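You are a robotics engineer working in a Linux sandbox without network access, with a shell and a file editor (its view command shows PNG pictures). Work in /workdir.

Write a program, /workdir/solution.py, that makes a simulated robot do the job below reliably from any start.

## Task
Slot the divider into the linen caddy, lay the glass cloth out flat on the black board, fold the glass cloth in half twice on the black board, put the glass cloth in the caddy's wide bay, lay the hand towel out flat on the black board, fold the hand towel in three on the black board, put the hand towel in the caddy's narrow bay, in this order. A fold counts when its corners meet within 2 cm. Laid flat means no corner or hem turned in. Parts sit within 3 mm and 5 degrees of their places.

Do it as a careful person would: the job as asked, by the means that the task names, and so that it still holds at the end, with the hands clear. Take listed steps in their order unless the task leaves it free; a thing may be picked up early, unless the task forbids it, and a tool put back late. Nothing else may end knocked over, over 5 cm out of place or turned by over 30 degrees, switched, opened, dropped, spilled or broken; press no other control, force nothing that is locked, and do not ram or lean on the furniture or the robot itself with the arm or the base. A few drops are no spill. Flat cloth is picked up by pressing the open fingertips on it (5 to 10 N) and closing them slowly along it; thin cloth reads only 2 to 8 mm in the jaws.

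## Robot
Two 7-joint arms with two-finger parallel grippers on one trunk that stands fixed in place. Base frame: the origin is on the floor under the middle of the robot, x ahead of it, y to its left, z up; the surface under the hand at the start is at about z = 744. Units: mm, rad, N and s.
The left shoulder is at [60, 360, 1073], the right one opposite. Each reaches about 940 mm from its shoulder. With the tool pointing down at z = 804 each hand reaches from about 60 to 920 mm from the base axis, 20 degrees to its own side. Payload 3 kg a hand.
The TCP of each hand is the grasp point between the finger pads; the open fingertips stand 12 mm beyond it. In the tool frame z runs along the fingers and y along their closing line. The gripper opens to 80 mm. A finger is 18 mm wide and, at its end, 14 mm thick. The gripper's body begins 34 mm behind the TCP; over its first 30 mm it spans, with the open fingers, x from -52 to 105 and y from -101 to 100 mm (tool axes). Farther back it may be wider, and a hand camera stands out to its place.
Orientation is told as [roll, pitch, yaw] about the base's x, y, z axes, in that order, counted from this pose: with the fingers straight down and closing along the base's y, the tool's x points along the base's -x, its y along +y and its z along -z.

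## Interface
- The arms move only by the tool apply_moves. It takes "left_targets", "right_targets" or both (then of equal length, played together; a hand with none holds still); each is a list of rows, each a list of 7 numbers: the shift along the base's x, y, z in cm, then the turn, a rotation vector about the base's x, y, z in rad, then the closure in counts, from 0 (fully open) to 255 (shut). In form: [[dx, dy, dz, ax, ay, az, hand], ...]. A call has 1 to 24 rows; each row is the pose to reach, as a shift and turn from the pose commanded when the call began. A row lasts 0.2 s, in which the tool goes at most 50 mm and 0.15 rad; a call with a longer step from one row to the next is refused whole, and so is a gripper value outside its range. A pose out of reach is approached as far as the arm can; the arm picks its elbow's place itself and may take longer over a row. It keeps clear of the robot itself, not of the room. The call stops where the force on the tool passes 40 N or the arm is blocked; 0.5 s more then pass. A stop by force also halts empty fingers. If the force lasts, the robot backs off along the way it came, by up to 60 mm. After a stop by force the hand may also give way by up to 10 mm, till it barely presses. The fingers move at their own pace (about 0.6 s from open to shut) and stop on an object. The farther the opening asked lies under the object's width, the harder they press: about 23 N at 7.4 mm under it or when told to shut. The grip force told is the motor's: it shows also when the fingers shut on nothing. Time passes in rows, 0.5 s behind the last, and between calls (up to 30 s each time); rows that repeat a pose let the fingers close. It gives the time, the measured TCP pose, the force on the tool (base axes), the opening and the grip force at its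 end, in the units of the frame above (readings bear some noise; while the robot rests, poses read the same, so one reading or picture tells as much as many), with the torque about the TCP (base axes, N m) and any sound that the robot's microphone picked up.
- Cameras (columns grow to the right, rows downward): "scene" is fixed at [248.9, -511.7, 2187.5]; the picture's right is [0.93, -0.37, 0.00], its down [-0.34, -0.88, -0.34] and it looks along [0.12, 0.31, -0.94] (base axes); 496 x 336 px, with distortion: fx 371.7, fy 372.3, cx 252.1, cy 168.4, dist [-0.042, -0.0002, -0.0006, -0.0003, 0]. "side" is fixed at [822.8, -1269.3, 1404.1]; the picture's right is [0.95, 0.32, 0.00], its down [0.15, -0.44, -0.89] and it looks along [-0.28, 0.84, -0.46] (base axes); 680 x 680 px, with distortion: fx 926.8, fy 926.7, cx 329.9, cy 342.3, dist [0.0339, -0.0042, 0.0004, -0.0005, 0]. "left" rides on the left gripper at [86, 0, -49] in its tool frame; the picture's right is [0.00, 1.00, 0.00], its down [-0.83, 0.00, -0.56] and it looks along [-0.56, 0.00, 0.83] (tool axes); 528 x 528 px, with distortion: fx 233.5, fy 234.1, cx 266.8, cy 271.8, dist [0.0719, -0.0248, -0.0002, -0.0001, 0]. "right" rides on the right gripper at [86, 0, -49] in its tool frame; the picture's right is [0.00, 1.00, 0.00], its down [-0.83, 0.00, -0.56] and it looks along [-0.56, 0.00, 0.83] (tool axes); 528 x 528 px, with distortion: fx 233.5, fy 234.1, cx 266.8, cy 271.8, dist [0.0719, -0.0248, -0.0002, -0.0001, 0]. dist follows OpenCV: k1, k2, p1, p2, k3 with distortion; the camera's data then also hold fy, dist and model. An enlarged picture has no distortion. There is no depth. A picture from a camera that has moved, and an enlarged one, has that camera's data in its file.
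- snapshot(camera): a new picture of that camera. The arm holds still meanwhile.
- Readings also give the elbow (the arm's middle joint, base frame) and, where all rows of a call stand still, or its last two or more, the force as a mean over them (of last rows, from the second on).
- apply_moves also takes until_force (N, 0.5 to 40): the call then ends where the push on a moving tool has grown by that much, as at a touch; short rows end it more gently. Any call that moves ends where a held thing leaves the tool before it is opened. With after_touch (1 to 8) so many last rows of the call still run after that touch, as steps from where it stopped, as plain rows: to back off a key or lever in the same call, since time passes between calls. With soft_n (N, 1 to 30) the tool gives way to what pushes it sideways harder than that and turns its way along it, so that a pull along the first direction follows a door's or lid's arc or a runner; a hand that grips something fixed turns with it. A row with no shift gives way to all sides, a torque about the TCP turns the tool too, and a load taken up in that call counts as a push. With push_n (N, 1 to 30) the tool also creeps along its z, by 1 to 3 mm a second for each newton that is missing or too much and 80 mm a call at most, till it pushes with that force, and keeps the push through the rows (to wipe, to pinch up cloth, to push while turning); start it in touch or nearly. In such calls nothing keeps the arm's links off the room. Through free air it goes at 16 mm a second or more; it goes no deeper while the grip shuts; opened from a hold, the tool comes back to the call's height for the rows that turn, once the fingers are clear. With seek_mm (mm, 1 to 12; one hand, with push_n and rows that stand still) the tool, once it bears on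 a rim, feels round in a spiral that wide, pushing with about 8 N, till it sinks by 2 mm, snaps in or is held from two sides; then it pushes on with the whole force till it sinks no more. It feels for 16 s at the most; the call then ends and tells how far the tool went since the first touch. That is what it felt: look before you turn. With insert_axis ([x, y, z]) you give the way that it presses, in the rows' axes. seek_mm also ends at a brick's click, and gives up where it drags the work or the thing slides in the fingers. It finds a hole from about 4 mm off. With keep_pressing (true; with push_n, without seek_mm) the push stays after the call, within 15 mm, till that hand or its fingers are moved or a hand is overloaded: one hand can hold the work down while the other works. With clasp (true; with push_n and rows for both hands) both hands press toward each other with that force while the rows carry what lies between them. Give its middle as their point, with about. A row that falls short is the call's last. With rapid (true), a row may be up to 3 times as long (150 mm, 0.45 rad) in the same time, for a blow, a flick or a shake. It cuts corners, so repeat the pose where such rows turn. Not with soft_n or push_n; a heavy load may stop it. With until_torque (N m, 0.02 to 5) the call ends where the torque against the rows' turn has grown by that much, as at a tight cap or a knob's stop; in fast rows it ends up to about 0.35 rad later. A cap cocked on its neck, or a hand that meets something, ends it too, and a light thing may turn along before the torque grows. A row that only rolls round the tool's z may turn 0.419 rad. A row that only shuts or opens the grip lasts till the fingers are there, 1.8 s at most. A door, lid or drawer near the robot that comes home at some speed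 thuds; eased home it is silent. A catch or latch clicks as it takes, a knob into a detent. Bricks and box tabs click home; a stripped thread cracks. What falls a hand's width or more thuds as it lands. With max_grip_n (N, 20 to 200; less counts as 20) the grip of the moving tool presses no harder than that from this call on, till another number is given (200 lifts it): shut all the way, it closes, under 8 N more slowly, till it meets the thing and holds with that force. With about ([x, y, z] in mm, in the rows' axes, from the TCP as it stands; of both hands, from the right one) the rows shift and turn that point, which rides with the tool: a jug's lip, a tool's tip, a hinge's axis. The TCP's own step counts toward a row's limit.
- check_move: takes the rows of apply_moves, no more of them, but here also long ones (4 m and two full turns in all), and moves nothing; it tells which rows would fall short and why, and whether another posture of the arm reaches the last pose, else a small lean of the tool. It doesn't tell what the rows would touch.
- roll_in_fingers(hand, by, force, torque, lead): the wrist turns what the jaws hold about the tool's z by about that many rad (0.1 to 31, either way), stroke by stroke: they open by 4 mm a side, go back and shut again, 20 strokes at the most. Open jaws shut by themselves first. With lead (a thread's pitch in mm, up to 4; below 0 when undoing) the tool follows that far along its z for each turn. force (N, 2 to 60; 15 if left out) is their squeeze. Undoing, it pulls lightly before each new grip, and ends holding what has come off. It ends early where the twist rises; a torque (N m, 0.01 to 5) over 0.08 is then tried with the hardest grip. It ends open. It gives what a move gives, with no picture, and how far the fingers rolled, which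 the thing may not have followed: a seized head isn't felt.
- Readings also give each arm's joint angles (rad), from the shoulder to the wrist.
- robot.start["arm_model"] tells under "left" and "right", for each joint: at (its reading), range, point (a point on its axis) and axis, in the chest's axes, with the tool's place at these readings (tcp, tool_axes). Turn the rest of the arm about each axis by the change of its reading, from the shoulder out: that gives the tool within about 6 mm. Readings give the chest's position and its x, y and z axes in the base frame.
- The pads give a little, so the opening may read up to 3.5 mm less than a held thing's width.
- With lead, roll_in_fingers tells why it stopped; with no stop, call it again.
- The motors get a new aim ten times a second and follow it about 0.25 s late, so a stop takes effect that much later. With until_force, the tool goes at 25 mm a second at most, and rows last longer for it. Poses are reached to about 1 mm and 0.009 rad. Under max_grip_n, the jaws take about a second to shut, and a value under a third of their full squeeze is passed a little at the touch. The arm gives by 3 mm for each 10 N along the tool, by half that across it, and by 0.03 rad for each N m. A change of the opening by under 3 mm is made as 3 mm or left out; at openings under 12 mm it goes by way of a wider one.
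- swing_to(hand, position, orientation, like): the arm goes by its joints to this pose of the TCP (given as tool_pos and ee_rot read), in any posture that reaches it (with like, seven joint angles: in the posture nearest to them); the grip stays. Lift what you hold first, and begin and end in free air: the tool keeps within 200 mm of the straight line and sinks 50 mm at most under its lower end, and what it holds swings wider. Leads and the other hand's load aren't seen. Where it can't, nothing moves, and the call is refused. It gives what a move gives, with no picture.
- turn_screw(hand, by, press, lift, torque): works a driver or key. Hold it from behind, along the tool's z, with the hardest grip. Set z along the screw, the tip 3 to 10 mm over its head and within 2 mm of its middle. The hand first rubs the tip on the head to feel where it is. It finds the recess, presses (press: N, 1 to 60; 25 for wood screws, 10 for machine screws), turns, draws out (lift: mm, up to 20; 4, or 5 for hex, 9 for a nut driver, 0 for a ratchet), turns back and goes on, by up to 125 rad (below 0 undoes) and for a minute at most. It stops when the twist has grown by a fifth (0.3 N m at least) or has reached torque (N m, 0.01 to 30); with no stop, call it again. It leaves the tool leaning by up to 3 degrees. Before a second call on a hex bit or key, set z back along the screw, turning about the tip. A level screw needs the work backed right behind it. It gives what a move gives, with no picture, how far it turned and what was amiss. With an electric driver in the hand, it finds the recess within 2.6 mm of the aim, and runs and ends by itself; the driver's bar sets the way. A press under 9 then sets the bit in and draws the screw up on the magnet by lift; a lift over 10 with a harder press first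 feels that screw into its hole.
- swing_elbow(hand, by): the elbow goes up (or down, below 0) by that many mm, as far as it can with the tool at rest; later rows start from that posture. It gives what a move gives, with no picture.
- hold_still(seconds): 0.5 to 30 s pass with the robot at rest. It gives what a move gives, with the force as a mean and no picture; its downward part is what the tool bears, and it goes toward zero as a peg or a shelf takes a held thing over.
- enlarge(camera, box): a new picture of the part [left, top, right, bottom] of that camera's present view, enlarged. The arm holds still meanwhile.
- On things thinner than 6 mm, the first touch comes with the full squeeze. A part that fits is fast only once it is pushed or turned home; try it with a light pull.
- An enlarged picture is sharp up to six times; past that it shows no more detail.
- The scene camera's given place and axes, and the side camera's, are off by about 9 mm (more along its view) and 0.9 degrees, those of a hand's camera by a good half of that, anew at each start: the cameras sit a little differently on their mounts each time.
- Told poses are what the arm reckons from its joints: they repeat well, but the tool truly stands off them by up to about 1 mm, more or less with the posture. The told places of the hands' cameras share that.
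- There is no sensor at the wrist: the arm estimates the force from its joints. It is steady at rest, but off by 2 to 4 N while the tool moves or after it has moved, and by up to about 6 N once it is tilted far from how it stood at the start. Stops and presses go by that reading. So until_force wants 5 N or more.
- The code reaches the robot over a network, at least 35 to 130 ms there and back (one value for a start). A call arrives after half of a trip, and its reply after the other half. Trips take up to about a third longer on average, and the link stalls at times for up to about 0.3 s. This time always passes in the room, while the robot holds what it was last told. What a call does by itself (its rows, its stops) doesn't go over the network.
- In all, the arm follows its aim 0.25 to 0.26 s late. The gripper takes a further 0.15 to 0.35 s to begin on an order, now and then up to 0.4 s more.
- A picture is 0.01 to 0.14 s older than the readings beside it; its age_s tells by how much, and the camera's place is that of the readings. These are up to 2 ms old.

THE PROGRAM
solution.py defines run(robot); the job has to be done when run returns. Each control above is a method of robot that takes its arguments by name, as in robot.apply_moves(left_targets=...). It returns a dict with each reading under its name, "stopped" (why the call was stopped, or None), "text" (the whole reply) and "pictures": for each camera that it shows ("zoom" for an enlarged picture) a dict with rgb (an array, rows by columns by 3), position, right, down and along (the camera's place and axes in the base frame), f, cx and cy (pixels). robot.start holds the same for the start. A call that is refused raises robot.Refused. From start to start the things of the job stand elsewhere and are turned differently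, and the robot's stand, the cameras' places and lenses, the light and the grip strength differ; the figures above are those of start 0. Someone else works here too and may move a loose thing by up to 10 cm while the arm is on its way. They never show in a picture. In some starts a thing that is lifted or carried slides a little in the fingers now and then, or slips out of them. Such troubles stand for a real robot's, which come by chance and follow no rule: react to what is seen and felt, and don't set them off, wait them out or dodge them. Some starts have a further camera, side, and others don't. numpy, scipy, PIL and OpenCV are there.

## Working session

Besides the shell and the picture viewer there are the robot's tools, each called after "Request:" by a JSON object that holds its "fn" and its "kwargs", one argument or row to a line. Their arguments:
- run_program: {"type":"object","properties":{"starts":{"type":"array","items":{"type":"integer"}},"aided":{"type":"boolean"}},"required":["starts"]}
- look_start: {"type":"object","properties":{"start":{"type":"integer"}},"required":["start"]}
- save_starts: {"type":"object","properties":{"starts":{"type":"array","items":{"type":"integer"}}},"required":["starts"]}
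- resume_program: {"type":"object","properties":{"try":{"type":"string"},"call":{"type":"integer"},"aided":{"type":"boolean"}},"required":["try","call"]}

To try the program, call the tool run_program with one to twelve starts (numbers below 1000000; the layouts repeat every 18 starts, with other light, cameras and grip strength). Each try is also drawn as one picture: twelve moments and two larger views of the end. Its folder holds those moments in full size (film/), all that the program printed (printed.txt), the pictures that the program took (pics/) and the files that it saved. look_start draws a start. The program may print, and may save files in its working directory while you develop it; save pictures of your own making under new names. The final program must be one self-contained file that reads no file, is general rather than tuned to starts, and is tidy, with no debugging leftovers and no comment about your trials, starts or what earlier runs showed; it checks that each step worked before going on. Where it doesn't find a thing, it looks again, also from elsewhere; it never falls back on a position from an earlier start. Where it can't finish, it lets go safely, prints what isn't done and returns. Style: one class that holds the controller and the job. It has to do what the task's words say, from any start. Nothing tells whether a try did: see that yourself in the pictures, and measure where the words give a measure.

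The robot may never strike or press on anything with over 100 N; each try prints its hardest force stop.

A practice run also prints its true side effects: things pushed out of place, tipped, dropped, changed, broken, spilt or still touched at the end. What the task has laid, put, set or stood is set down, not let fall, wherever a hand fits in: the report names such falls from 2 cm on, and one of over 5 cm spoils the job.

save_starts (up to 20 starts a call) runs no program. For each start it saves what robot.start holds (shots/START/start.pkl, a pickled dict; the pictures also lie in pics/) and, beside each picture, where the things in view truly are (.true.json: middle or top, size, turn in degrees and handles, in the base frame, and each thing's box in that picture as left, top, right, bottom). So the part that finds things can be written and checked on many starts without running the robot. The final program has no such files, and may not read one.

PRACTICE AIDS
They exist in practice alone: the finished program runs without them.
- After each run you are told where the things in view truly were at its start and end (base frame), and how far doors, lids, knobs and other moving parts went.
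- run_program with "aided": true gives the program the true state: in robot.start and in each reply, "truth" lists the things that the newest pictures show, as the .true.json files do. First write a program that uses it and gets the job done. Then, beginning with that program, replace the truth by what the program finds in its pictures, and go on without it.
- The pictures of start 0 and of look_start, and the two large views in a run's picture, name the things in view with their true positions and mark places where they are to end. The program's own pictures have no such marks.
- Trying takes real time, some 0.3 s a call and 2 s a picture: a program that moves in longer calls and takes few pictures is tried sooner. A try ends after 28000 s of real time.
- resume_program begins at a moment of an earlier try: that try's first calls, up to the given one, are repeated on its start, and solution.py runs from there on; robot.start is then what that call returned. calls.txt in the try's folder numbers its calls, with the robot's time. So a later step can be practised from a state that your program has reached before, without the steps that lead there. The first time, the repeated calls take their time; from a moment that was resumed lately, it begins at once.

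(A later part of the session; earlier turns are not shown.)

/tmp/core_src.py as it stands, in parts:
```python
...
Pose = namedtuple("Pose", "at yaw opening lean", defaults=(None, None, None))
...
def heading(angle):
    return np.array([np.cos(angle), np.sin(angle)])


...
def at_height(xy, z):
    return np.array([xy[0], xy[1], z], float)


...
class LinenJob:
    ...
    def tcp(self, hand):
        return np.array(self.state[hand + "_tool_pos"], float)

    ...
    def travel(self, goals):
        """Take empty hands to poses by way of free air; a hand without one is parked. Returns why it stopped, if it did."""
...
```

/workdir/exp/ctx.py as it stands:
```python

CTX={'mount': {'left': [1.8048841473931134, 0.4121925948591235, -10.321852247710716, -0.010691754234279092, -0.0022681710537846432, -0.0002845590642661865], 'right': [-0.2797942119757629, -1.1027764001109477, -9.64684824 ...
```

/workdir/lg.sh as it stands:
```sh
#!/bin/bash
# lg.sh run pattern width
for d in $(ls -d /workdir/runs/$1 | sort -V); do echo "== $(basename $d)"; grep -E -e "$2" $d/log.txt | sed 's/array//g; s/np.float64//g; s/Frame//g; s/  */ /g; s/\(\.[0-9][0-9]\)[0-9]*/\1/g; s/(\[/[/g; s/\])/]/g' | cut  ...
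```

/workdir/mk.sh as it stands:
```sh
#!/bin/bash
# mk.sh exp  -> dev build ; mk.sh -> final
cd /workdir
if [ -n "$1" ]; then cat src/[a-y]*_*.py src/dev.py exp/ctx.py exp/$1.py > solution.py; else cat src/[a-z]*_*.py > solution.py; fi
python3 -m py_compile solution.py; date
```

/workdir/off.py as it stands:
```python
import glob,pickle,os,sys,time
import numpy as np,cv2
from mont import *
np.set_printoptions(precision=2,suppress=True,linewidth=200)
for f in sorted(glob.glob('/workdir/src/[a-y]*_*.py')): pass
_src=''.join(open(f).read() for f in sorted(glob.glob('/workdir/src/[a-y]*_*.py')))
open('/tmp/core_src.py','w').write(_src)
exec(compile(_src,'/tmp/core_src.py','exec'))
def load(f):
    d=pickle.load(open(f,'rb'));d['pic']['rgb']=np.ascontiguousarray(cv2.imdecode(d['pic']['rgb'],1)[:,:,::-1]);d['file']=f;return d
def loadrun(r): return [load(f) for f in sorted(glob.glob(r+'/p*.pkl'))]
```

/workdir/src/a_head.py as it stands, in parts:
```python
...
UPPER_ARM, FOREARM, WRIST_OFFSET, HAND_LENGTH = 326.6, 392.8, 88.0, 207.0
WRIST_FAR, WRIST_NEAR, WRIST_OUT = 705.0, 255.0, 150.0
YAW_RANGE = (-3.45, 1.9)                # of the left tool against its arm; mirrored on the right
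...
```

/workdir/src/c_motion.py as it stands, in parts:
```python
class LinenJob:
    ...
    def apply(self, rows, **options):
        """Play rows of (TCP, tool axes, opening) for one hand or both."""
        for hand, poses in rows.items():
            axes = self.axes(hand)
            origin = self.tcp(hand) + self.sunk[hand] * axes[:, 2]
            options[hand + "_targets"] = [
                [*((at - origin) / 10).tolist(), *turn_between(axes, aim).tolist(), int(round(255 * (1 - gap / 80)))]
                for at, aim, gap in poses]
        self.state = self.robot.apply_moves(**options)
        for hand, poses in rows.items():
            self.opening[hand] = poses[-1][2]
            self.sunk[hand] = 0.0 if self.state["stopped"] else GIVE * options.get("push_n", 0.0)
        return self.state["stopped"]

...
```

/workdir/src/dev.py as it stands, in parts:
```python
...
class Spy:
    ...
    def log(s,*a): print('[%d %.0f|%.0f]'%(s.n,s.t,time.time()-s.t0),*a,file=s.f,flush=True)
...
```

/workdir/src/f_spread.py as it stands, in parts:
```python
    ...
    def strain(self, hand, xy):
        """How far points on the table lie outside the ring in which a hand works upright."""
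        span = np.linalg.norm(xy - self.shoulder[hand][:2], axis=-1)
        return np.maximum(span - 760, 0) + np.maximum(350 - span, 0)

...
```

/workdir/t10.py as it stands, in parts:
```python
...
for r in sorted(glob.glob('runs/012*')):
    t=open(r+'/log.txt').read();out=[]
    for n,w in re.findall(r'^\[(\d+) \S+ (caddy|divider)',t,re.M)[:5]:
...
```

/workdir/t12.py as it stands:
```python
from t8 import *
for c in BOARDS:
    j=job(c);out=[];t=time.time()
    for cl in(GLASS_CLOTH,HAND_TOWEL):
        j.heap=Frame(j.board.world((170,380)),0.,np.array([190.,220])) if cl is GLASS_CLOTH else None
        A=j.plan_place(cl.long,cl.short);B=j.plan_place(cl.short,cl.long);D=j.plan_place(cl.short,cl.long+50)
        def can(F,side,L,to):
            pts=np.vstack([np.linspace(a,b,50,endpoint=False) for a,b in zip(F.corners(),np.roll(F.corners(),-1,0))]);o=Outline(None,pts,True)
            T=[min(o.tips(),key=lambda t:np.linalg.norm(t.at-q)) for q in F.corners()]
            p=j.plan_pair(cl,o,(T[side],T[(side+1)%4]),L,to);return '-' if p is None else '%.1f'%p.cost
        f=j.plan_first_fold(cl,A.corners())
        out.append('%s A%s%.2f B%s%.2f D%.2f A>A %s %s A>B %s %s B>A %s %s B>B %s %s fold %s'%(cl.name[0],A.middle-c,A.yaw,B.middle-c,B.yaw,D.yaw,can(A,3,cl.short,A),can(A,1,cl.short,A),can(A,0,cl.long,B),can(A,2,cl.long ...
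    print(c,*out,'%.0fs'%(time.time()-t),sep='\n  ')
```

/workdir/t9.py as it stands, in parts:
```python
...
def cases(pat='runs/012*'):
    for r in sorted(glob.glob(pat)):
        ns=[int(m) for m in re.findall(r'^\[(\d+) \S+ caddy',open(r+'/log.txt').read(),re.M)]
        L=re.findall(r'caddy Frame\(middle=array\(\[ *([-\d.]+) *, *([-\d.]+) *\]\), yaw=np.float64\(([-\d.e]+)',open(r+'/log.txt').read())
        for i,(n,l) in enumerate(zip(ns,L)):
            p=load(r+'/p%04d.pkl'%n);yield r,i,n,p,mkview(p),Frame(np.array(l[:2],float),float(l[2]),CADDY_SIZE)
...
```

```bash
cd /workdir && cat > exp/e14.py <<'E'
import re
class Exp(Dev):
    def main(s):
        s.travel({})
        for h,b,yaw in(('right',-.2,1.77),('right',-.5,1.8),('right',.3,1.57),('right',-.2,-1.37),('left',-.75,-1.37),('left',-.3,-1.57)):
            sh=s.shoulder[h][:2];s.travel({h:Pose(at_height(sh+450*heading(b),900),yaw,80.,np.zeros(3))})
            for rs in(np.arange(350,190,-10.),np.arange(760,850,5.)):
                rows=[[*((at_height(sh+r*heading(b),757)-s.tcp(h))/10),0,0,0,0] for r in rs]
                o=s.robot.check_move(**{h+'_targets':rows});s.log(h,b,yaw,rs[0],o['text'][:330].replace('\n',' '))
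E
./mk.sh e14
```

```text
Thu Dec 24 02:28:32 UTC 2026
```

Request:
{"fn": "run_program", "kwargs": {
  "starts": [0],
  "aided": true
}}

```text
start 0: the program ran to its end; ended at 14 s after 19 calls; force stops 0; side effects: none; picture: runs/021_start0/film.png
truly, at the start (base frame, mm): divider middle [645.0, -396.0, 766.0], turned 7.0 degrees; glass cloth middle [469.0, 423.0, 774.0], its own corners [[475.0, 414.0, 741.0], [467.0, 313.0, 750.0], [530.0, 410.0, 741.0], [394.0, 489.0, 741.0]], 13% lying open; black board top [525.0, 28.0, 744.0], turned -90.0 degrees; caddy's wide bay top [430.0, -486.0, 746.0], turned -90.0 degrees; hand towel middle [700.0, 366.0, 762.0], its own corners [[729.0, 361.0, 743.0], [747.0, 269.0, 770.0], [781.0, 346.0, 762.0], [716.0, 499.0, 747.0]], 31% lying open; caddy's narrow bay top [430.0, -301.0, 746.0], turned -90.0 degrees; linen caddy middle [430.0, -405.0, 767.0], turned -90.0 degrees
truly, at the end (base frame, mm): divider middle [645.0, -396.0, 766.0], turned 7.0 degrees; glass cloth middle [469.0, 423.0, 774.0], its own corners [[475.0, 414.0, 741.0], [467.0, 313.0, 750.0], [530.0, 410.0, 741.0], [394.0, 489.0, 741.0]], 13% lying open; black board top [525.0, 28.0, 744.0], turned -90.0 degrees; caddy's wide bay top [430.0, -486.0, 746.0], turned -90.0 degrees; hand towel middle [700.0, 366.0, 762.0], its own corners [[729.0, 361.0, 743.0], [747.0, 269.0, 770.0], [781.0, 346.0, 762.0], [716.0, 499.0, 747.0]], 31% lying open; caddy's narrow bay top [430.0, -301.0, 746.0], turned -90.0 degrees; linen caddy middle [430.0, -405.0, 767.0], turned -90.0 degrees
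```

```bash
cd /workdir && ./lg.sh '021*' . 290
```

```text
== 021_start0
[3 4|7] right -0.2 1.77 350.0 every row is in reach
[4 4|7] right -0.2 1.77 760.0 right hand would fall short: row 10, 11, 12, 13, 14, 15, 16, 17, 18 (row 10: the arm is stretched; short by 6.0 mm and 0.0 rad; no clear posture reaches the last pose from here)
[6 6|10] right -0.5 1.8 350.0 every row is in reach
[7 6|11] right -0.5 1.8 760.0 right hand would fall short: row 10, 11, 12, 13, 14, 15, 16, 17, 18 (row 10: the arm is stretched; short by 7.0 mm and 0.0 rad; no clear posture reaches the last pose from here)
[9 7|13] right 0.3 1.57 350.0 right hand would fall short: row 16 (row 16: joint 4, 6 at its end (1 is at the shoulder); short by 9.0 mm and 0.0 rad; no clear posture reaches the last pose from here; it does with the tool turned by [-0.26, 0.0, 0.0] rad about the base axes)
[10 7|14] right 0.3 1.57 760.0 right hand would fall short: row 9, 10, 11, 12, 13, 14, 15, 16, 17, 18 (row 9: the arm is stretched; short by 3.0 mm and 0.0 rad; no clear posture reaches the last pose from here)
[12 10|19] right -0.2 -1.37 350.0 every row is in reach
[13 10|21] right -0.2 -1.37 760.0 right hand would fall short: row 10, 11, 12, 13, 14, 15, 16, 17, 18 (row 10: the arm is stretched; short by 6.0 mm and 0.0 rad; no clear posture reaches the last pose from here)
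[15 13|24] left -0.75 -1.37 350.0 every row is in reach
[16 13|25] left -0.75 -1.37 760.0 left hand would fall short: row 10, 11, 12, 13, 14, 15, 16, 17, 18 (row 10: the arm is stretched; short by 5.0 mm and 0.0 rad; no clear posture reaches the last pose from here)
[18 14|27] left -0.3 -1.57 350.0 left hand would fall short: row 16 (row 16: joint 4, 6 at its end (1 is at the shoulder); short by 12.0 mm and 0.0 rad; no clear posture reaches the last pose from here; it does with the tool turned by [0.0, 0.26, 0.0] rad about the base axes)
[19 14|28] left -0.3 -1.57 760.0 left hand would fall short: row 10, 11, 12, 13, 14, 15, 16, 17, 18 (row 10: the arm is stretched; short by 6.0 mm and 0.0 rad; no clear posture reaches the last pose from here)
[19 14|28] END
```

```bash
cd /workdir && sed -i 's/WRIST_FAR, WRIST_NEAR, WRIST_OUT = 705.0, 255.0, 150.0/WRIST_FAR, WRIST_NEAR, WRIST_OUT = 709.0, 205.0, 145.0/' src/a_head.py && sed -i 's/np.maximum(350 - span, 0)/np.maximum(305 - span, 0)/' src/f_spread.py && python3 t12.py | sed 's/  */ /g; s/[B]\[[^]]*\]//g; s/D[-0-9.]* //; s/A>B [^ ]* [^ ]* //' | paste - - - - ; ./mk.sh e13
```

```text
(525, 28)	 g A[0. 0.]0.00 0.00 A>A 0.4 0.2 B>A 2.0 1.5 B>B 0.7 0.5 fold -0.2	 h A[0. 0.]0.00 -0.05 A>A 0.1 0.1 B>A 3.7 1.7 B>B 0.5 0.5 fold -0.2	 7s
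(675, -22)	 g A[-30. 20.]0.00 -0.25 A>A 0.0 2.3 B>A 2.4 - B>B 0.0 0.2 fold 0.8	 h A[-55. 20.]0.00 -0.55 A>A 0.0 0.0 B>A 2.1 3.9 B>B 0.0 0.2 fold -0.2	 13s
(625, -272)	 g A[-10. 20.]0.15 0.35 A>A 0.0 1.9 B>A - 0.4 B>B 0.4 0.0 fold 0.6	 h A[-20. 5.]0.50 0.25 A>A 2.1 0.8 B>A - 0.5 B>B 0.2 0.0 fold 0.2	 13s
(525, -222)	 g A[5. 5.]0.15 -0.10 A>A 0.5 0.5 B>A - 1.5 B>B 0.5 0.5 fold -0.2	 h A[ 0. 50.]0.00 0.25 A>A 0.5 0.5 B>A - 0.8 B>B 0.2 0.0 fold -0.2	 12s
(575, -22)	 g A[0. 0.]0.00 0.00 A>A 0.2 0.0 B>A 2.6 1.1 B>B 0.6 0.7 fold -0.2	 h A[0. 0.]0.00 0.15 A>A 0.0 0.0 B>A 2.8 1.1 B>B 0.3 0.1 fold -0.2	 7s
(625, 28)	 g A[-25. -25.]0.00 -0.35 A>A 0.2 0.0 B>A 2.0 - B>B 0.0 0.2 fold -0.2	 h A[-20. -10.]0.00 0.25 A>A 0.0 0.0 B>A 1.3 1.2 B>B 0.1 0.0 fold -0.2	 8s
(575, -322)	 g A[-5. 10.]0.20 0.00 A>A 0.1 1.8 B>A - 0.7 B>B 0.3 0.3 fold 0.6	 h A[-20. 5.]0.50 0.20 A>A 2.9 0.7 B>A - 0.7 B>B 0.2 0.0 fold 0.4	 12s
(525, -72)	 g A[5. 0.]0.00 -0.05 A>A 0.6 0.5 B>A 2.2 1.6 B>B 0.6 0.5 fold -0.2	 h A[0. 0.]0.00 0.05 A>A 0.1 0.1 B>A 3.5 1.2 B>B 0.6 0.5 fold -0.2	 7s
(525, -372)	 g A[-5. 10.]0.20 0.00 A>A 0.4 1.9 B>A - 0.9 B>B 0.2 0.2 fold 0.6	 h A[-20. 5.]0.50 0.10 A>A 3.3 1.2 B>A - 1.0 B>B 0.0 0.0 fold 0.4	 12s
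(625, -222)	 g A[-15. 30.]0.10 -0.20 A>A 0.1 1.5 B>A - 1.4 B>B 0.5 0.7 fold 0.8	 h A[-55. 60.]0.05 0.35 A>A 0.3 0.5 B>A - 0.6 B>B 0.2 0.0 fold -0.2	 16s
(525, -272)	 g A[-5. 5.]0.20 -0.05 A>A 0.3 0.4 B>A - 1.3 B>B 0.5 0.5 fold -0.2	 h A[-10. 50.]0.10 0.20 A>A 0.5 0.5 B>A - 0.9 B>B 0.2 0.0 fold -0.2	 14s
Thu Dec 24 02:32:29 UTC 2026
```

Request:
{"fn": "run_program", "kwargs": {
  "starts": [18,19,21,22,23,24,26,27,28,32,33,34],
  "aided": true
}}

```text
start 18: the program ran to its end; ended at 310 s after 168 calls; force stops 3, the hardest at 52 N; side effects: none; picture: runs/022_start18/film.png
truly, at the start (base frame, mm): divider middle [644.0, -396.0, 766.0], turned 7.0 degrees; glass cloth middle [469.0, 423.0, 774.0], its own corners [[475.0, 414.0, 741.0], [467.0, 313.0, 750.0], [531.0, 410.0, 741.0], [395.0, 489.0, 741.0]], 13% lying open; black board top [525.0, 28.0, 744.0], turned -90.0 degrees; caddy's wide bay top [430.0, -486.0, 746.0], turned -90.0 degrees; hand towel middle [700.0, 366.0, 762.0], its own corners [[729.0, 361.0, 743.0], [747.0, 269.0, 770.0], [781.0, 346.0, 762.0], [716.0, 499.0, 747.0]], 31% lying open; caddy's narrow bay top [430.0, -301.0, 746.0], turned -90.0 degrees; linen caddy middle [430.0, -405.0, 767.0], turned -90.0 degrees
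truly, at the end (base frame, mm): divider middle [431.0, -384.0, 772.0], turned -90.0 degrees; glass cloth middle [512.0, 76.0, 746.0], its own corners [[314.0, 210.0, 758.0], [277.0, -35.0, 745.0], [705.0, -107.0, 754.0], [725.0, 162.0, 767.0]], 88% lying open; black board top [525.0, 28.0, 744.0], turned -90.0 degrees; caddy's wide bay top [430.0, -487.0, 746.0], turned -90.0 degrees; hand towel middle [700.0, 366.0, 762.0], its own corners [[729.0, 361.0, 743.0], [747.0, 269.0, 770.0], [781.0, 346.0, 762.0], [716.0, 499.0, 747.0]], 31% lying open; caddy's narrow bay top [431.0, -302.0, 746.0], turned -90.0 degrees; linen caddy middle [430.0, -406.0, 767.0], turned -90.0 degrees

start 19: the program ran to its end; ended at 226 s after 143 calls; force stops 1, the hardest at 40 N; side effects: none; picture: runs/022_start19/film.png
truly, at the start (base frame, mm): divider middle [819.0, -449.0, 766.0], turned -4.0 degrees; glass cloth middle [584.0, 359.0, 769.0], its own corners [[599.0, 344.0, 741.0], [591.0, 248.0, 748.0], [627.0, 354.0, 741.0], [517.0, 497.0, 741.0]], 17% lying open; black board top [675.0, -22.0, 744.0], turned -90.0 degrees; caddy's wide bay top [580.0, -536.0, 746.0], turned -90.0 degrees; hand towel middle [802.0, 304.0, 761.0], its own corners [[829.0, 296.0, 743.0], [851.0, 204.0, 771.0], [877.0, 267.0, 758.0], [822.0, 449.0, 749.0]], 32% lying open; caddy's narrow bay top [580.0, -351.0, 746.0], turned -90.0 degrees; linen caddy middle [580.0, -455.0, 767.0], turned -90.0 degrees
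truly, at the end (base frame, mm): divider middle [580.0, -432.0, 772.0], turned -90.0 degrees; glass cloth middle [584.0, 359.0, 769.0], its own corners [[599.0, 344.0, 741.0], [591.0, 248.0, 748.0], [627.0, 354.0, 741.0], [517.0, 497.0, 741.0]], 17% lying open; black board top [675.0, -22.0, 744.0], turned -90.0 degrees; caddy's wide bay top [580.0, -536.0, 746.0], turned -90.0 degrees; hand towel middle [594.0, -360.0, 756.0], its own corners [[465.0, -301.0, 770.0], [711.0, -302.0, 773.0], [721.0, -410.0, 761.0], [477.0, -405.0, 757.0]], 36% lying open; caddy's narrow bay top [579.0, -351.0, 746.0], turned -90.0 degrees; linen caddy middle [579.0, -455.0, 767.0], turned -90.0 degrees

start 21: the program ran to its end; ended at 311 s after 179 calls; force stops 5, the hardest at 40 N; side effects: none; picture: runs/022_start21/film.png
truly, at the start (base frame, mm): divider middle [766.0, -662.0, 766.0], turned 17.0 degrees; glass cloth middle [536.0, 72.0, 767.0], its own corners [[537.0, 54.0, 741.0], [525.0, -35.0, 741.0], [593.0, 70.0, 741.0], [522.0, 232.0, 741.0]], 22% lying open; black board top [625.0, -272.0, 744.0], turned -90.0 degrees; caddy's wide bay top [530.0, -786.0, 746.0], turned -90.0 degrees; hand towel middle [787.0, 94.0, 760.0], its own corners [[818.0, 95.0, 743.0], [868.0, 20.0, 772.0], [872.0, 62.0, 761.0], [744.0, 236.0, 749.0]], 31% lying open; caddy's narrow bay top [530.0, -601.0, 746.0], turned -90.0 degrees; linen caddy middle [530.0, -705.0, 767.0], turned -90.0 degrees
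truly, at the end (base frame, mm): divider middle [530.0, -683.0, 772.0], turned 90.0 degrees; glass cloth middle [695.0, -356.0, 751.0], its own corners [[506.0, -364.0, 745.0], [625.0, -291.0, 763.0], [761.0, -490.0, 745.0], [588.0, -270.0, 745.0]], 36% lying open; black board top [625.0, -272.0, 744.0], turned -90.0 degrees; caddy's wide bay top [529.0, -787.0, 746.0], turned -90.0 degrees; hand towel middle [557.0, -609.0, 757.0], its own corners [[668.0, -646.0, 755.0], [439.0, -626.0, 749.0], [439.0, -542.0, 767.0], [671.0, -547.0, 759.0]], 35% lying open; caddy's narrow bay top [529.0, -602.0, 746.0], turned -90.0 degrees; linen caddy middle [529.0, -706.0, 767.0], turned -90.0 degrees

start 22: the program ran to its end; ended at 283 s after 168 calls; force stops 2, the hardest at 40 N; side effects: none; picture: runs/022_start22/film.png
truly, at the start (base frame, mm): divider middle [677.0, -632.0, 766.0], turned -24.0 degrees; glass cloth middle [413.0, 121.0, 767.0], its own corners [[418.0, 93.0, 745.0], [396.0, 17.0, 745.0], [463.0, 130.0, 741.0], [436.0, 281.0, 741.0]], 20% lying open; black board top [525.0, -222.0, 744.0], turned -90.0 degrees; caddy's wide bay top [430.0, -736.0, 746.0], turned -90.0 degrees; hand towel middle [635.0, 142.0, 761.0], its own corners [[659.0, 127.0, 743.0], [646.0, 34.0, 772.0], [691.0, 70.0, 756.0], [705.0, 257.0, 749.0]], 30% lying open; caddy's narrow bay top [430.0, -551.0, 746.0], turned -90.0 degrees; linen caddy middle [430.0, -655.0, 767.0], turned -90.0 degrees
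truly, at the end (base frame, mm): divider middle [431.0, -633.0, 772.0], turned -90.0 degrees; glass cloth middle [413.0, 121.0, 767.0], its own corners [[418.0, 93.0, 745.0], [395.0, 17.0, 745.0], [463.0, 130.0, 741.0], [436.0, 281.0, 741.0]], 20% lying open; black board top [525.0, -222.0, 744.0], turned -90.0 degrees; caddy's wide bay top [430.0, -737.0, 746.0], turned -90.0 degrees; hand towel middle [455.0, -558.0, 759.0], its own corners [[338.0, -496.0, 770.0], [573.0, -518.0, 770.0], [570.0, -556.0, 765.0], [343.0, -600.0, 756.0]], 32% lying open; caddy's narrow bay top [431.0, -552.0, 746.0], turned -90.0 degrees; linen caddy middle [430.0, -656.0, 767.0], turned -90.0 degrees

start 23: the program ran to its end; ended at 276 s after 164 calls; force stops 2, the hardest at 40 N; side effects: none; picture: runs/022_start23/film.png
truly, at the start (base frame, mm): divider middle [681.0, -437.0, 766.0], turned 3.0 degrees; glass cloth middle [505.0, 351.0, 768.0], its own corners [[517.0, 324.0, 745.0], [472.0, 247.0, 745.0], [569.0, 341.0, 741.0], [565.0, 497.0, 743.0]], 15% lying open; black board top [575.0, -22.0, 744.0], turned -90.0 degrees; caddy's wide bay top [480.0, -536.0, 746.0], turned -90.0 degrees; hand towel middle [737.0, 348.0, 757.0], its own corners [[763.0, 327.0, 743.0], [731.0, 230.0, 763.0], [806.0, 263.0, 750.0], [816.0, 477.0, 748.0]], 37% lying open; caddy's narrow bay top [480.0, -351.0, 746.0], turned -90.0 degrees; linen caddy middle [480.0, -455.0, 767.0], turned -90.0 degrees
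truly, at the end (base frame, mm): divider middle [482.0, -434.0, 772.0], turned -90.0 degrees; glass cloth middle [505.0, 351.0, 768.0], its own corners [[517.0, 324.0, 745.0], [472.0, 247.0, 745.0], [569.0, 341.0, 741.0], [565.0, 497.0, 743.0]], 15% lying open; black board top [575.0, -22.0, 744.0], turned -90.0 degrees; caddy's wide bay top [482.0, -538.0, 746.0], turned -90.0 degrees; hand towel middle [529.0, -345.0, 771.0], its own corners [[583.0, -237.0, 747.0], [604.0, -317.0, 790.0], [387.0, -310.0, 753.0], [525.0, -316.0, 754.0]], 36% lying open; caddy's narrow bay top [482.0, -353.0, 746.0], turned -90.0 degrees; linen caddy middle [482.0, -457.0, 767.0], turned -90.0 degrees

start 24: the program ran to its end; ended at 192 s after 118 calls; force stops 0; side effects: none; picture: runs/022_start24/film.png
truly, at the start (base frame, mm): divider middle [829.0, -372.0, 766.0], turned 25.0 degrees; glass cloth middle [477.0, 387.0, 768.0], its own corners [[491.0, 366.0, 741.0], [478.0, 276.0, 747.0], [532.0, 379.0, 741.0], [437.0, 478.0, 778.0]], 15% lying open; black board top [625.0, 28.0, 744.0], turned -90.0 degrees; caddy's wide bay top [530.0, -486.0, 746.0], turned -90.0 degrees; hand towel middle [790.0, 422.0, 760.0], its own corners [[817.0, 403.0, 743.0], [776.0, 311.0, 765.0], [831.0, 356.0, 760.0], [867.0, 540.0, 749.0]], 31% lying open; caddy's narrow bay top [530.0, -301.0, 746.0], turned -90.0 degrees; linen caddy middle [530.0, -405.0, 767.0], turned -90.0 degrees
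truly, at the end (base frame, mm): divider middle [531.0, -383.0, 772.0], turned -90.0 degrees; glass cloth middle [477.0, 387.0, 768.0], its own corners [[491.0, 366.0, 741.0], [478.0, 276.0, 747.0], [532.0, 379.0, 741.0], [437.0, 478.0, 778.0]], 15% lying open; black board top [625.0, 28.0, 744.0], turned -90.0 degrees; caddy's wide bay top [530.0, -487.0, 746.0], turned -90.0 degrees; hand towel middle [636.0, 4.0, 749.0], its own corners [[741.0, 155.0, 747.0], [802.0, -83.0, 747.0], [647.0, -131.0, 756.0], [623.0, 106.0, 770.0]], 70% lying open; caddy's narrow bay top [530.0, -302.0, 746.0], turned -90.0 degrees

start 26: the program ran to its end; ended at 263 s after 154 calls; force stops 1, the hardest at 40 N; side effects: none; picture: runs/022_start26/film.png
truly, at the start (base frame, mm): divider middle [725.0, -734.0, 766.0], turned -3.0 degrees; glass cloth middle [487.0, 71.0, 767.0], its own corners [[503.0, 39.0, 741.0], [466.0, -34.0, 741.0], [548.0, 44.0, 741.0], [466.0, 146.0, 741.0]], 13% lying open; black board top [575.0, -322.0, 744.0], turned -90.0 degrees; caddy's wide bay top [480.0, -836.0, 746.0], turned -90.0 degrees; hand towel middle [747.0, 57.0, 762.0], its own corners [[773.0, 48.0, 743.0], [792.0, -41.0, 771.0], [820.0, 15.0, 763.0], [746.0, 189.0, 745.0]], 27% lying open; caddy's narrow bay top [480.0, -651.0, 746.0], turned -90.0 degrees; linen caddy middle [480.0, -755.0, 767.0], turned -90.0 degrees
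truly, at the end (base frame, mm): divider middle [480.0, -732.0, 772.0], turned -90.0 degrees; glass cloth middle [487.0, 71.0, 767.0], its own corners [[503.0, 39.0, 741.0], [466.0, -34.0, 741.0], [548.0, 44.0, 741.0], [466.0, 146.0, 741.0]], 13% lying open; black board top [575.0, -322.0, 744.0], turned -90.0 degrees; caddy's wide bay top [480.0, -835.0, 746.0], turned -90.0 degrees; hand towel middle [504.0, -658.0, 757.0], its own corners [[608.0, -716.0, 758.0], [371.0, -686.0, 753.0], [405.0, -591.0, 766.0], [615.0, -634.0, 799.0]], 33% lying open; caddy's narrow bay top [480.0, -650.0, 746.0], turned -90.0 degrees; linen caddy middle [480.0, -754.0, 767.0], turned -90.0 degrees

start 27: the program ran to its end; ended at 328 s after 187 calls; force stops 1, the hardest at 40 N; side effects: none; picture: runs/022_start27/film.png
truly, at the start (base frame, mm): divider middle [741.0, -730.0, 766.0], turned 18.0 degrees; glass cloth middle [471.0, 39.0, 774.0], its own corners [[492.0, 18.0, 741.0], [493.0, -76.0, 757.0], [534.0, 0.0, 755.0], [405.0, 177.0, 741.0]], 16% lying open; black board top [575.0, -322.0, 744.0], turned -90.0 degrees; caddy's wide bay top [480.0, -836.0, 746.0], turned -90.0 degrees; hand towel middle [689.0, 56.0, 761.0], its own corners [[715.0, 52.0, 743.0], [744.0, -43.0, 765.0], [772.0, 33.0, 761.0], [710.0, 181.0, 746.0]], 31% lying open; caddy's narrow bay top [480.0, -651.0, 746.0], turned -90.0 degrees; linen caddy middle [480.0, -755.0, 767.0], turned -90.0 degrees
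truly, at the end (base frame, mm): divider middle [479.0, -733.0, 772.0], turned 90.0 degrees; glass cloth middle [418.0, -744.0, 777.0], its own corners [[434.0, -744.0, 749.0], [519.0, -884.0, 756.0], [484.0, -624.0, 747.0], [498.0, -637.0, 748.0]], 25% lying open; black board top [575.0, -322.0, 744.0], turned -90.0 degrees; caddy's wide bay top [478.0, -836.0, 746.0], turned -90.0 degrees; hand towel middle [689.0, 56.0, 761.0], its own corners [[715.0, 52.0, 743.0], [744.0, -43.0, 765.0], [772.0, 33.0, 761.0], [710.0, 181.0, 746.0]], 31% lying open; caddy's narrow bay top [478.0, -651.0, 746.0], turned -90.0 degrees; linen caddy middle [478.0, -755.0, 767.0], turned -90.0 degrees

start 28: the program ran to its end; ended at 206 s after 133 calls; force stops 0; side effects: none; picture: runs/022_start28/film.png
truly, at the start (base frame, mm): divider middle [689.0, -471.0, 766.0], turned 0.0 degrees; glass cloth middle [434.0, 329.0, 771.0], its own corners [[458.0, 302.0, 741.0], [445.0, 220.0, 763.0], [493.0, 317.0, 741.0], [393.0, 435.0, 741.0]], 13% lying open; black board top [525.0, -72.0, 744.0], turned -90.0 degrees; caddy's wide bay top [430.0, -586.0, 746.0], turned -90.0 degrees; hand towel middle [696.0, 296.0, 757.0], its own corners [[728.0, 293.0, 743.0], [760.0, 194.0, 759.0], [804.0, 276.0, 756.0], [662.0, 448.0, 748.0]], 36% lying open; caddy's narrow bay top [430.0, -401.0, 746.0], turned -90.0 degrees; linen caddy middle [430.0, -505.0, 767.0], turned -90.0 degrees
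truly, at the end (base frame, mm): divider middle [430.0, -482.0, 772.0], turned -90.0 degrees; glass cloth middle [434.0, 329.0, 771.0], its own corners [[458.0, 302.0, 741.0], [445.0, 220.0, 763.0], [493.0, 317.0, 741.0], [393.0, 435.0, 741.0]], 13% lying open; black board top [525.0, -72.0, 744.0], turned -90.0 degrees; caddy's wide bay top [429.0, -586.0, 746.0], turned -90.0 degrees; hand towel middle [454.0, -404.0, 760.0], its own corners [[519.0, -328.0, 804.0], [337.0, -356.0, 749.0], [357.0, -446.0, 763.0], [571.0, -401.0, 767.0]], 33% lying open; caddy's narrow bay top [429.0, -401.0, 746.0], turned -90.0 degrees; linen caddy middle [429.0, -505.0, 767.0], turned -90.0 degrees

start 32: the program ran to its end; ended at 286 s after 157 calls; force stops 5, the hardest at 40 N; side effects: none; picture: runs/022_start32/film.png
truly, at the start (base frame, mm): divider middle [633.0, -755.0, 766.0], turned -12.0 degrees; glass cloth middle [349.0, 2.0, 770.0], its own corners [[364.0, -18.0, 741.0], [325.0, -104.0, 746.0], [396.0, -36.0, 748.0], [324.0, 135.0, 741.0]], 14% lying open; black board top [525.0, -372.0, 744.0], turned -90.0 degrees; caddy's wide bay top [430.0, -886.0, 746.0], turned -90.0 degrees; hand towel middle [681.0, 52.0, 761.0], its own corners [[706.0, 40.0, 743.0], [715.0, -52.0, 774.0], [757.0, 6.0, 755.0], [732.0, 156.0, 743.0]], 29% lying open; caddy's narrow bay top [430.0, -701.0, 746.0], turned -90.0 degrees; linen caddy middle [430.0, -805.0, 767.0], turned -90.0 degrees
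truly, at the end (base frame, mm): divider middle [430.0, -781.0, 772.0], turned -90.0 degrees; glass cloth middle [597.0, -370.0, 752.0], its own corners [[420.0, -193.0, 747.0], [493.0, -389.0, 745.0], [707.0, -535.0, 746.0], [568.0, -300.0, 765.0]], 31% lying open; black board top [525.0, -372.0, 744.0], turned -90.0 degrees; caddy's wide bay top [429.0, -885.0, 746.0], turned -90.0 degrees; hand towel middle [681.0, 52.0, 761.0], its own corners [[706.0, 40.0, 743.0], [715.0, -52.0, 774.0], [757.0, 6.0, 755.0], [732.0, 156.0, 743.0]], 29% lying open; caddy's narrow bay top [430.0, -700.0, 746.0], turned -90.0 degrees; linen caddy middle [430.0, -804.0, 767.0], turned -90.0 degrees

start 33: the program ran to its end; ended at 278 s after 151 calls; force stops 1, the hardest at 40 N; side effects: none; picture: runs/022_start33/film.png
truly, at the start (base frame, mm): divider middle [805.0, -633.0, 766.0], turned -20.0 degrees; glass cloth middle [531.0, 175.0, 768.0], its own corners [[546.0, 149.0, 741.0], [544.0, 69.0, 761.0], [598.0, 175.0, 741.0], [450.0, 274.0, 741.0]], 14% lying open; black board top [625.0, -222.0, 744.0], turned -90.0 degrees; caddy's wide bay top [530.0, -736.0, 746.0], turned -90.0 degrees; hand towel middle [808.0, 131.0, 761.0], its own corners [[830.0, 114.0, 743.0], [801.0, 19.0, 768.0], [858.0, 46.0, 752.0], [887.0, 229.0, 749.0]], 30% lying open; caddy's narrow bay top [530.0, -551.0, 746.0], turned -90.0 degrees; linen caddy middle [530.0, -655.0, 767.0], turned -90.0 degrees
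truly, at the end (base frame, mm): divider middle [533.0, -633.0, 772.0], turned -90.0 degrees; glass cloth middle [655.0, -215.0, 748.0], its own corners [[404.0, -148.0, 745.0], [570.0, -328.0, 748.0], [836.0, -333.0, 770.0], [734.0, -44.0, 747.0]], 67% lying open; black board top [625.0, -222.0, 744.0], turned -90.0 degrees; caddy's wide bay top [531.0, -737.0, 746.0], turned -90.0 degrees; hand towel middle [789.0, 133.0, 758.0], its own corners [[825.0, 110.0, 743.0], [778.0, 17.0, 757.0], [829.0, 37.0, 762.0], [875.0, 238.0, 749.0]], 33% lying open; caddy's narrow bay top [532.0, -552.0, 746.0], turned -90.0 degrees

start 34: the program ran to its end; ended at 298 s after 165 calls; force stops 8, the hardest at 40 N; side effects: none; picture: runs/022_start34/film.png
truly, at the start (base frame, mm): divider middle [708.0, -669.0, 766.0], turned -3.0 degrees; glass cloth middle [409.0, 72.0, 764.0], its own corners [[424.0, 48.0, 741.0], [439.0, -32.0, 768.0], [468.0, 49.0, 741.0], [388.0, 166.0, 741.0]], 14% lying open; black board top [525.0, -272.0, 744.0], turned -90.0 degrees; caddy's wide bay top [430.0, -786.0, 746.0], turned -90.0 degrees; hand towel middle [669.0, 137.0, 760.0], its own corners [[690.0, 123.0, 743.0], [689.0, 28.0, 772.0], [748.0, 72.0, 748.0], [715.0, 274.0, 749.0]], 32% lying open; caddy's narrow bay top [430.0, -601.0, 746.0], turned -90.0 degrees; linen caddy middle [430.0, -705.0, 767.0], turned -90.0 degrees
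truly, at the end (base frame, mm): divider middle [431.0, -681.0, 772.0], turned -90.0 degrees; glass cloth middle [579.0, -264.0, 751.0], its own corners [[432.0, -83.0, 745.0], [707.0, -69.0, 746.0], [560.0, -397.0, 753.0], [562.0, -296.0, 762.0]], 54% lying open; black board top [525.0, -272.0, 744.0], turned -90.0 degrees; caddy's wide bay top [430.0, -785.0, 746.0], turned -90.0 degrees; hand towel middle [669.0, 137.0, 760.0], its own corners [[690.0, 123.0, 743.0], [689.0, 28.0, 772.0], [748.0, 72.0, 748.0], [715.0, 274.0, 749.0]], 32% lying open; caddy's narrow bay top [431.0, -600.0, 746.0], turned -90.0 degrees; linen caddy middle [431.0, -704.0, 767.0], turned -90.0 degrees
```

```bash
cd /workdir; ./lg.sh '022*' 'Trouble:|Error|END' 120 | paste - - - | head -14; python3 ov.py 9 200 022 18 27 32 33 34
```

```text
== 022_start18	<run_path>.Trouble: the glass cloth would not lie flat	[168 310|1544] END
== 022_start19	[143 226|943] END	== 022_start21
[179 311|1954] END	== 022_start22	[168 283|1263] END
== 022_start23	[164 276|1207] END	== 022_start24
AttributeError: 'NoneType' object has no attribute 'nips'	[118 191|676] END	== 022_start26
[154 263|1183] END	== 022_start27	[187 328|1598] END
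== 022_start28	[133 206|804] END	== 022_start32
<run_path>.Trouble: the glass cloth would not lie flat	[157 286|1591] END	== 022_start33
<run_path>.Trouble: the glass cloth would not lie flat	[151 278|1530] END	== 022_start34
<run_path>.Trouble: the glass cloth would not lie flat	[165 298|1742] END	
```

View /workdir/view/a.png

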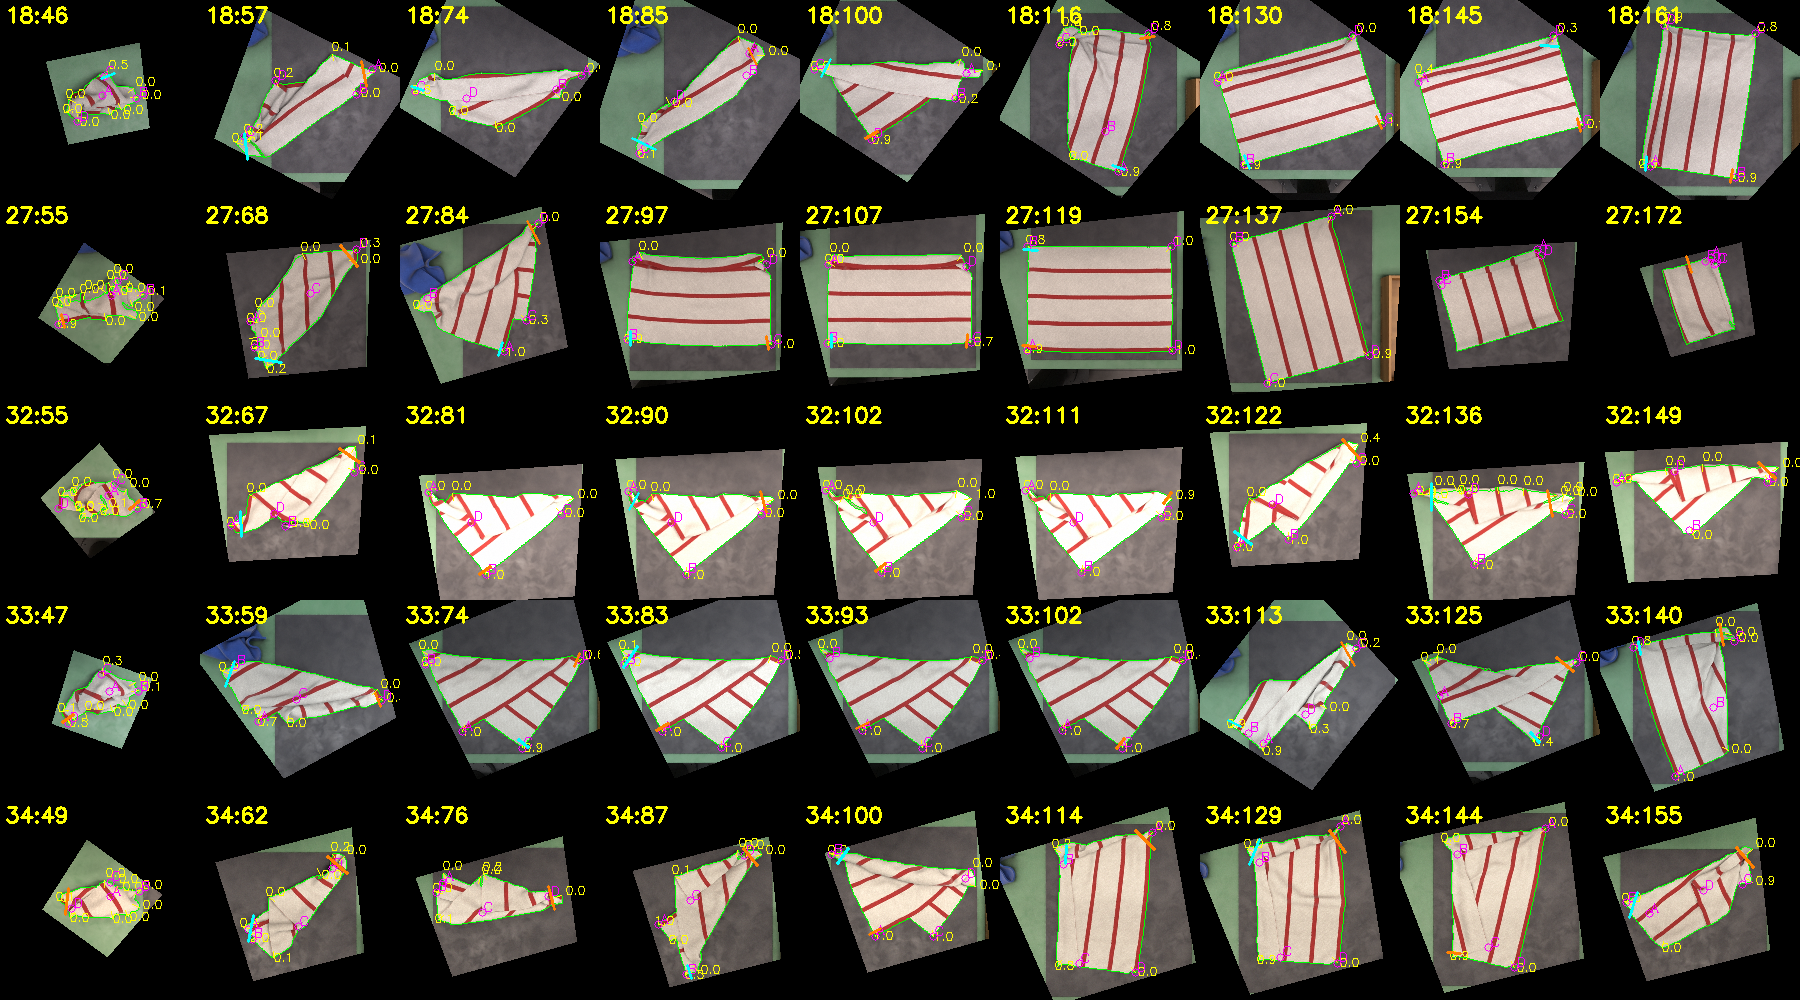

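```bash
cd /workdir && cat > pl.py <<'E'
# pl.py runglob : compact pinch log
import sys,re,glob
for r in sorted(glob.glob('runs/'+sys.argv[1])):
    if len(sys.argv)>2 and r.split('start')[1] not in sys.argv[2:]:continue
    out=[]
    for l in open(r+'/log.txt'):
        l=l.replace('np.float64','').replace('np.','');n=l[1:].split()[0] if l[0]=='[' else ''
        if 'pinched' in l:
            out.append('|'+n+' '+' '.join('%s%s z%.0f w%s f%.0f'%(h[0],'E' if e[0]=='T' else '',float(z),w,float(F)) for h,e,z,w,f,F in re.findall(r"'(\w+)', (\w+), \(([-\d.e]+)\), ([\d.]+), ([\d.]+), \(([-\d.]+)",l)))
        elif ' lifted' in l: out.append('>'+l.split('lifted')[1].strip().replace(' ',''))
        elif 'STOPPED' in l and out: out.append('STOP%s:'%n+('F' if 'limit' in l else 'left' if 'left the' in l else l[40:80]))
    print(r[-7:],*out)
E
python3 pl.py '022*'
```

```text
start18 |49 lE z1 w3.0 f7 >[3.0] STOP60:F |61 l z0 w2.9 f-1 r z1 w2.6 f2 >[2.9,2.6] |77 lE z1 w2.0 f6 >[2.0] STOP88:F |89 l z1 w2.7 f-1 r z3 w6.4 f2 >[2.7,6.2] STOP103:F |103 l z1 w24.1 f-0 rE z4 w1.6 f0 >[2.9,1.6] |119 lE z3 w8.7 f8 rE z6 w1.2 f8 >[2.1,1.2] |133 lE z2 w0.0 f8 rE z8 w2.0 f7 >[0.0,2.0] |148 l z2 w4.7 f8 rE z5 w2.0 f6 >[4.5,2.0] |164 lE z3 w2.3 f0 rE z2 w0.0 f4 >[2.3,0.0]
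start19 |51 lE z6 w3.6 f8 >[2.9] |62 lE z4 w0.0 f6 rE z3 w3.4 f7 >[0.0,3.4] STOP72:F |72 l z5 w12.2 f4 rE z3 w3.1 f2 >[7.3,2.9] |87 lE z3 w3.9 f7 rE z2 w2.6 f8 >[3.9,2.3] |101 lE z4 w2.6 f8 rE z2 w3.4 f6 >[2.6,3.1] |117 lE z4 w3.4 f7 rE z3 w2.6 f7 >[3.1,2.6] |131 rE z10 w4.4 f8 >[4.4]
start21 |50 lE z3 w3.4 f6 >[3.2] |61 l z1 w11.2 f7 rE z3 w2.3 f8 >[11.1,2.2] STOP74:F |75 r z1 w4.5 f0 >[4.5] STOP86:F |86 lE z4 w2.6 f3 r z0 w16.6 f8 >[2.6,4.5] STOP98:F |98 l z0 w3.0 f3 rE z4 w2.6 f2 >[3.0,2.6] STOP110:F |111 l z2 w6.2 f1 rE z5 w2.9 f4 >[6.2,2.7] STOP123:F |123 l z1 w3.6 f2 rE z4 w2.9 f2 >[3.6,2.7] |137 lE z3 w2.5 f7 rE z5 w3.8 f8 >[2.5,2.7] |153 lE z7 w3.0 f7 rE z4 w2.6 f6 >[2.5,2.6] |167 rE z12 w5.6 f11 >[5.3]
start22 |50 r z3 w4.8 f8 >[4.8] STOP61:F |61 lE z4 w3.3 f1 r z0 w6.0 f-1 >[3.3,2.7] |75 lE z4 w3.6 f7 >[3.6] STOP87:F |87 l z1 w4.8 f0 rE z3 w2.4 f2 >[4.8,2.4] |100 lE z4 w2.4 f8 rE z3 w2.7 f8 >[2.4,2.4] |112 lE z3 w2.7 f7 rE z5 w3.0 f10 >[2.7,2.7] |126 lE z3 w2.7 f8 rE z3 w2.7 f6 >[2.7,2.7] |142 lE z3 w2.7 f7 rE z8 w2.4 f9 >[2.7,2.4] |156 rE z8 w6.9 f6 >[6.9]
start23 |49 lE z7 w3.5 f9 >[2.7] STOP65:F |66 lE z4 w2.7 f2 r z0 w4.1 f0 >[2.7,4.1] |81 lE z4 w3.5 f7 >[3.2] STOP93:F |94 l z0 w5.1 f-0 rE z4 w2.4 f2 >[5.1,2.4] |108 lE z3 w2.7 f8 rE z3 w2.4 f5 >[2.7,2.4] |122 lE z3 w2.4 f7 rE z3 w2.7 f8 >[2.4,2.7] |138 lE z3 w2.7 f8 rE z4 w2.4 f7 >[2.7,2.4] |152 rE z10 w6.2 f8 >[4.6]
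start24 |50 lE z6 w4.8 f7 >[2.9] |70 lE z3 w2.9 f8 r z3 w3.6 f7 >[2.9,3.4] |83 lE z3 w3.6 f6 rE z6 w0.0 f6 >[3.1,0.0] |93 lE z3 w3.6 f7 r z4 w5.0 f7 >[3.4,4.8] |107 lE z5 w3.4 f6 rE z3 w2.4 f9 >[3.4,2.4]
start26 |50 rE z11 w5.5 f7 >[5.1] |62 lE z6 w3.9 f7 rE z3 w3.9 f7 >[2.3,3.5] |75 rE z4 w3.9 f9 >[3.9] |86 l z2 w8.2 f7 rE z4 w3.1 f7 >[8.2,2.7] STOP98:F |98 l z2 w20.7 f0 rE z5 w3.1 f2 >[3.5,2.7] |112 lE z3 w2.7 f7 rE z4 w3.5 f6 >[2.7,3.1] |128 lE z6 w3.1 f7 rE z6 w3.5 f8 >[2.7,3.5] |142 rE z9 w7.0 f8 >[5.9]
start27 |58 rE z2 w1.8 f7 >[1.8] STOP71:F |72 l z0 w3.1 f0 r z0 w2.4 f-1 >[3.1,2.4] |87 lE z3 w1.8 f7 r z0 w2.1 f8 >[1.8,2.1] |100 lE z2 w1.8 f7 rE z3 w0.0 f2 >[1.8,0.0] |110 lE z2 w1.8 f7 rE z5 w1.8 f9 >[1.8,1.8] |122 lE z2 w1.8 f7 rE z2 w2.1 f6 >[1.8,1.8] |142 lE z5 w1.8 f7 rE z6 w2.8 f9 >[1.8,1.8] |159 lE z3 w2.4 f6 rE z8 w3.5 f9 >[2.1,2.1] |175 rE z3 w1.0 f6 >[0.7]
start28 |50 lE z4 w2.4 f7 >[2.4] |61 lE z6 w2.7 f7 rE z5 w4.1 f7 >[2.7,3.7] |76 lE z5 w3.1 f8 rE z3 w3.4 f6 >[2.7,3.4] |90 lE z3 w2.7 f7 rE z3 w3.1 f7 >[2.4,3.1] |107 lE z3 w2.7 f6 rE z3 w2.7 f6 >[2.7,2.7] |121 rE z8 w4.1 f7 >[3.7]
start32 |58 rE z4 w2.0 f6 >[2.0] STOP70:F |71 l z0 w3.0 f-2 r z1 w3.5 f2 >[3.0,3.5] |84 rE z4 w0.0 f2 >[0.0] STOP93:F |93 l z-0 w3.2 f-1 r z0 w25.0 f3 >[3.2,1.8] |105 rE z2 w0.0 f23 >[0.0] |114 rE z3 w2.5 f6 >[2.5] STOP125:F |126 l z0 w3.0 f1 r z2 w3.0 f5 >[3.0,3.0] STOP139:F |140 l z0 w4.0 f-2 r z1 w3.5 f2 >[4.0,3.5] STOP152:F |152 r z1 w4.2 f2 >[4.2]
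start33 |50 rE z10 w1.7 f9 >[1.7] |62 l z7 w2.5 f6 rE z3 w1.4 f7 >[2.5,1.4] |77 lE z2 w0.0 f6 rE z4 w0.0 f7 >[0.0,0.0] |86 l z-2 w5.6 f7 rE z3 w0.0 f7 >[5.3,0.0] |96 rE z3 w0.0 f2 >[0.0] |105 rE z8 w3.9 f7 >[2.0] STOP116:F |116 lE z3 w2.5 f2 r z1 w3.1 f2 >[2.5,2.8] |128 lE z5 w2.0 f8 r z6 w2.5 f7 >[2.0,2.5] |143 lE z5 w2.0 f6 r z3 w3.9 f6 >[2.0,3.9]
start34 |53 r z1 w3.4 f0 >[3.4] STOP65:F |65 l z0 w9.6 f0 r z0 w6.2 f1 >[2.8,4.3] |79 r z0 w4.7 f7 >[4.7] STOP90:F |91 lE z4 w1.6 f-0 r z0 w7.8 f3 >[1.6,3.7] STOP103:F |103 l z0 w7.4 f3 rE z3 w1.9 f2 >[2.8,1.9] STOP117:F |118 l z3 w3.4 f3 r z0 w2.8 f1 >[3.4,2.8] STOP132:F STOP133:F |133 l z0 w2.8 f2 r z1 w27.6 f-1 >[2.8,1.6] |147 rE z2 w2.2 f6 >[2.2] STOP158:F |159 l z0 w2.2 f3 r z1 w4.0 f2 >[2.2,4.0]
```

```bash
cd /workdir && python3 ov.py 9 180 022 19 21 22 23 24 26 28; grep -h -A1 -E '^# (60|88|103) ' runs/022_start18/texts.txt | cut -c1-260; grep -h 'stopped in' runs/022_start3[24]/texts.txt | cut -c1-50 | sort | uniq -c
```

```text
# 60 apply_moves {'push_n': 7.0, 'left_targets': (8, [0.0, 0.0, 0.0, 0.0, 0.0, 0.0, 255.0]), 'right_targets': (8, [0.0, 0.0, 0.0, 0.0, 0.0, 0.0, 255.0])} 
 time_s: 103.2
--
# 88 apply_moves {'push_n': 7.0, 'left_targets': (8, [0.0, 0.0, 0.0, 0.0, 0.0, 0.0, 255.0]), 'right_targets': (8, [0.0, 0.0, 0.0, 0.0, 0.0, 0.0, 255.0])} 
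 time_s: 159.2
--
# 103 apply_moves {'push_n': 7.0, 'left_targets': (8, [0.0, 0.0, 0.0, 0.0, 0.0, 0.0, 255.0]), 'right_targets': (8, [0.0, 0.0, 0.0, 0.0, 0.0, 0.0, 255.0])} 
 time_s: 185.1
      1 stopped in row 1 (right hand): the force on the to
      2 stopped in row 5 (right hand): the force on the to
      4 stopped in row 7 (left hand): the force on the too
      6 stopped in row 7 (right hand): the force on the to
```

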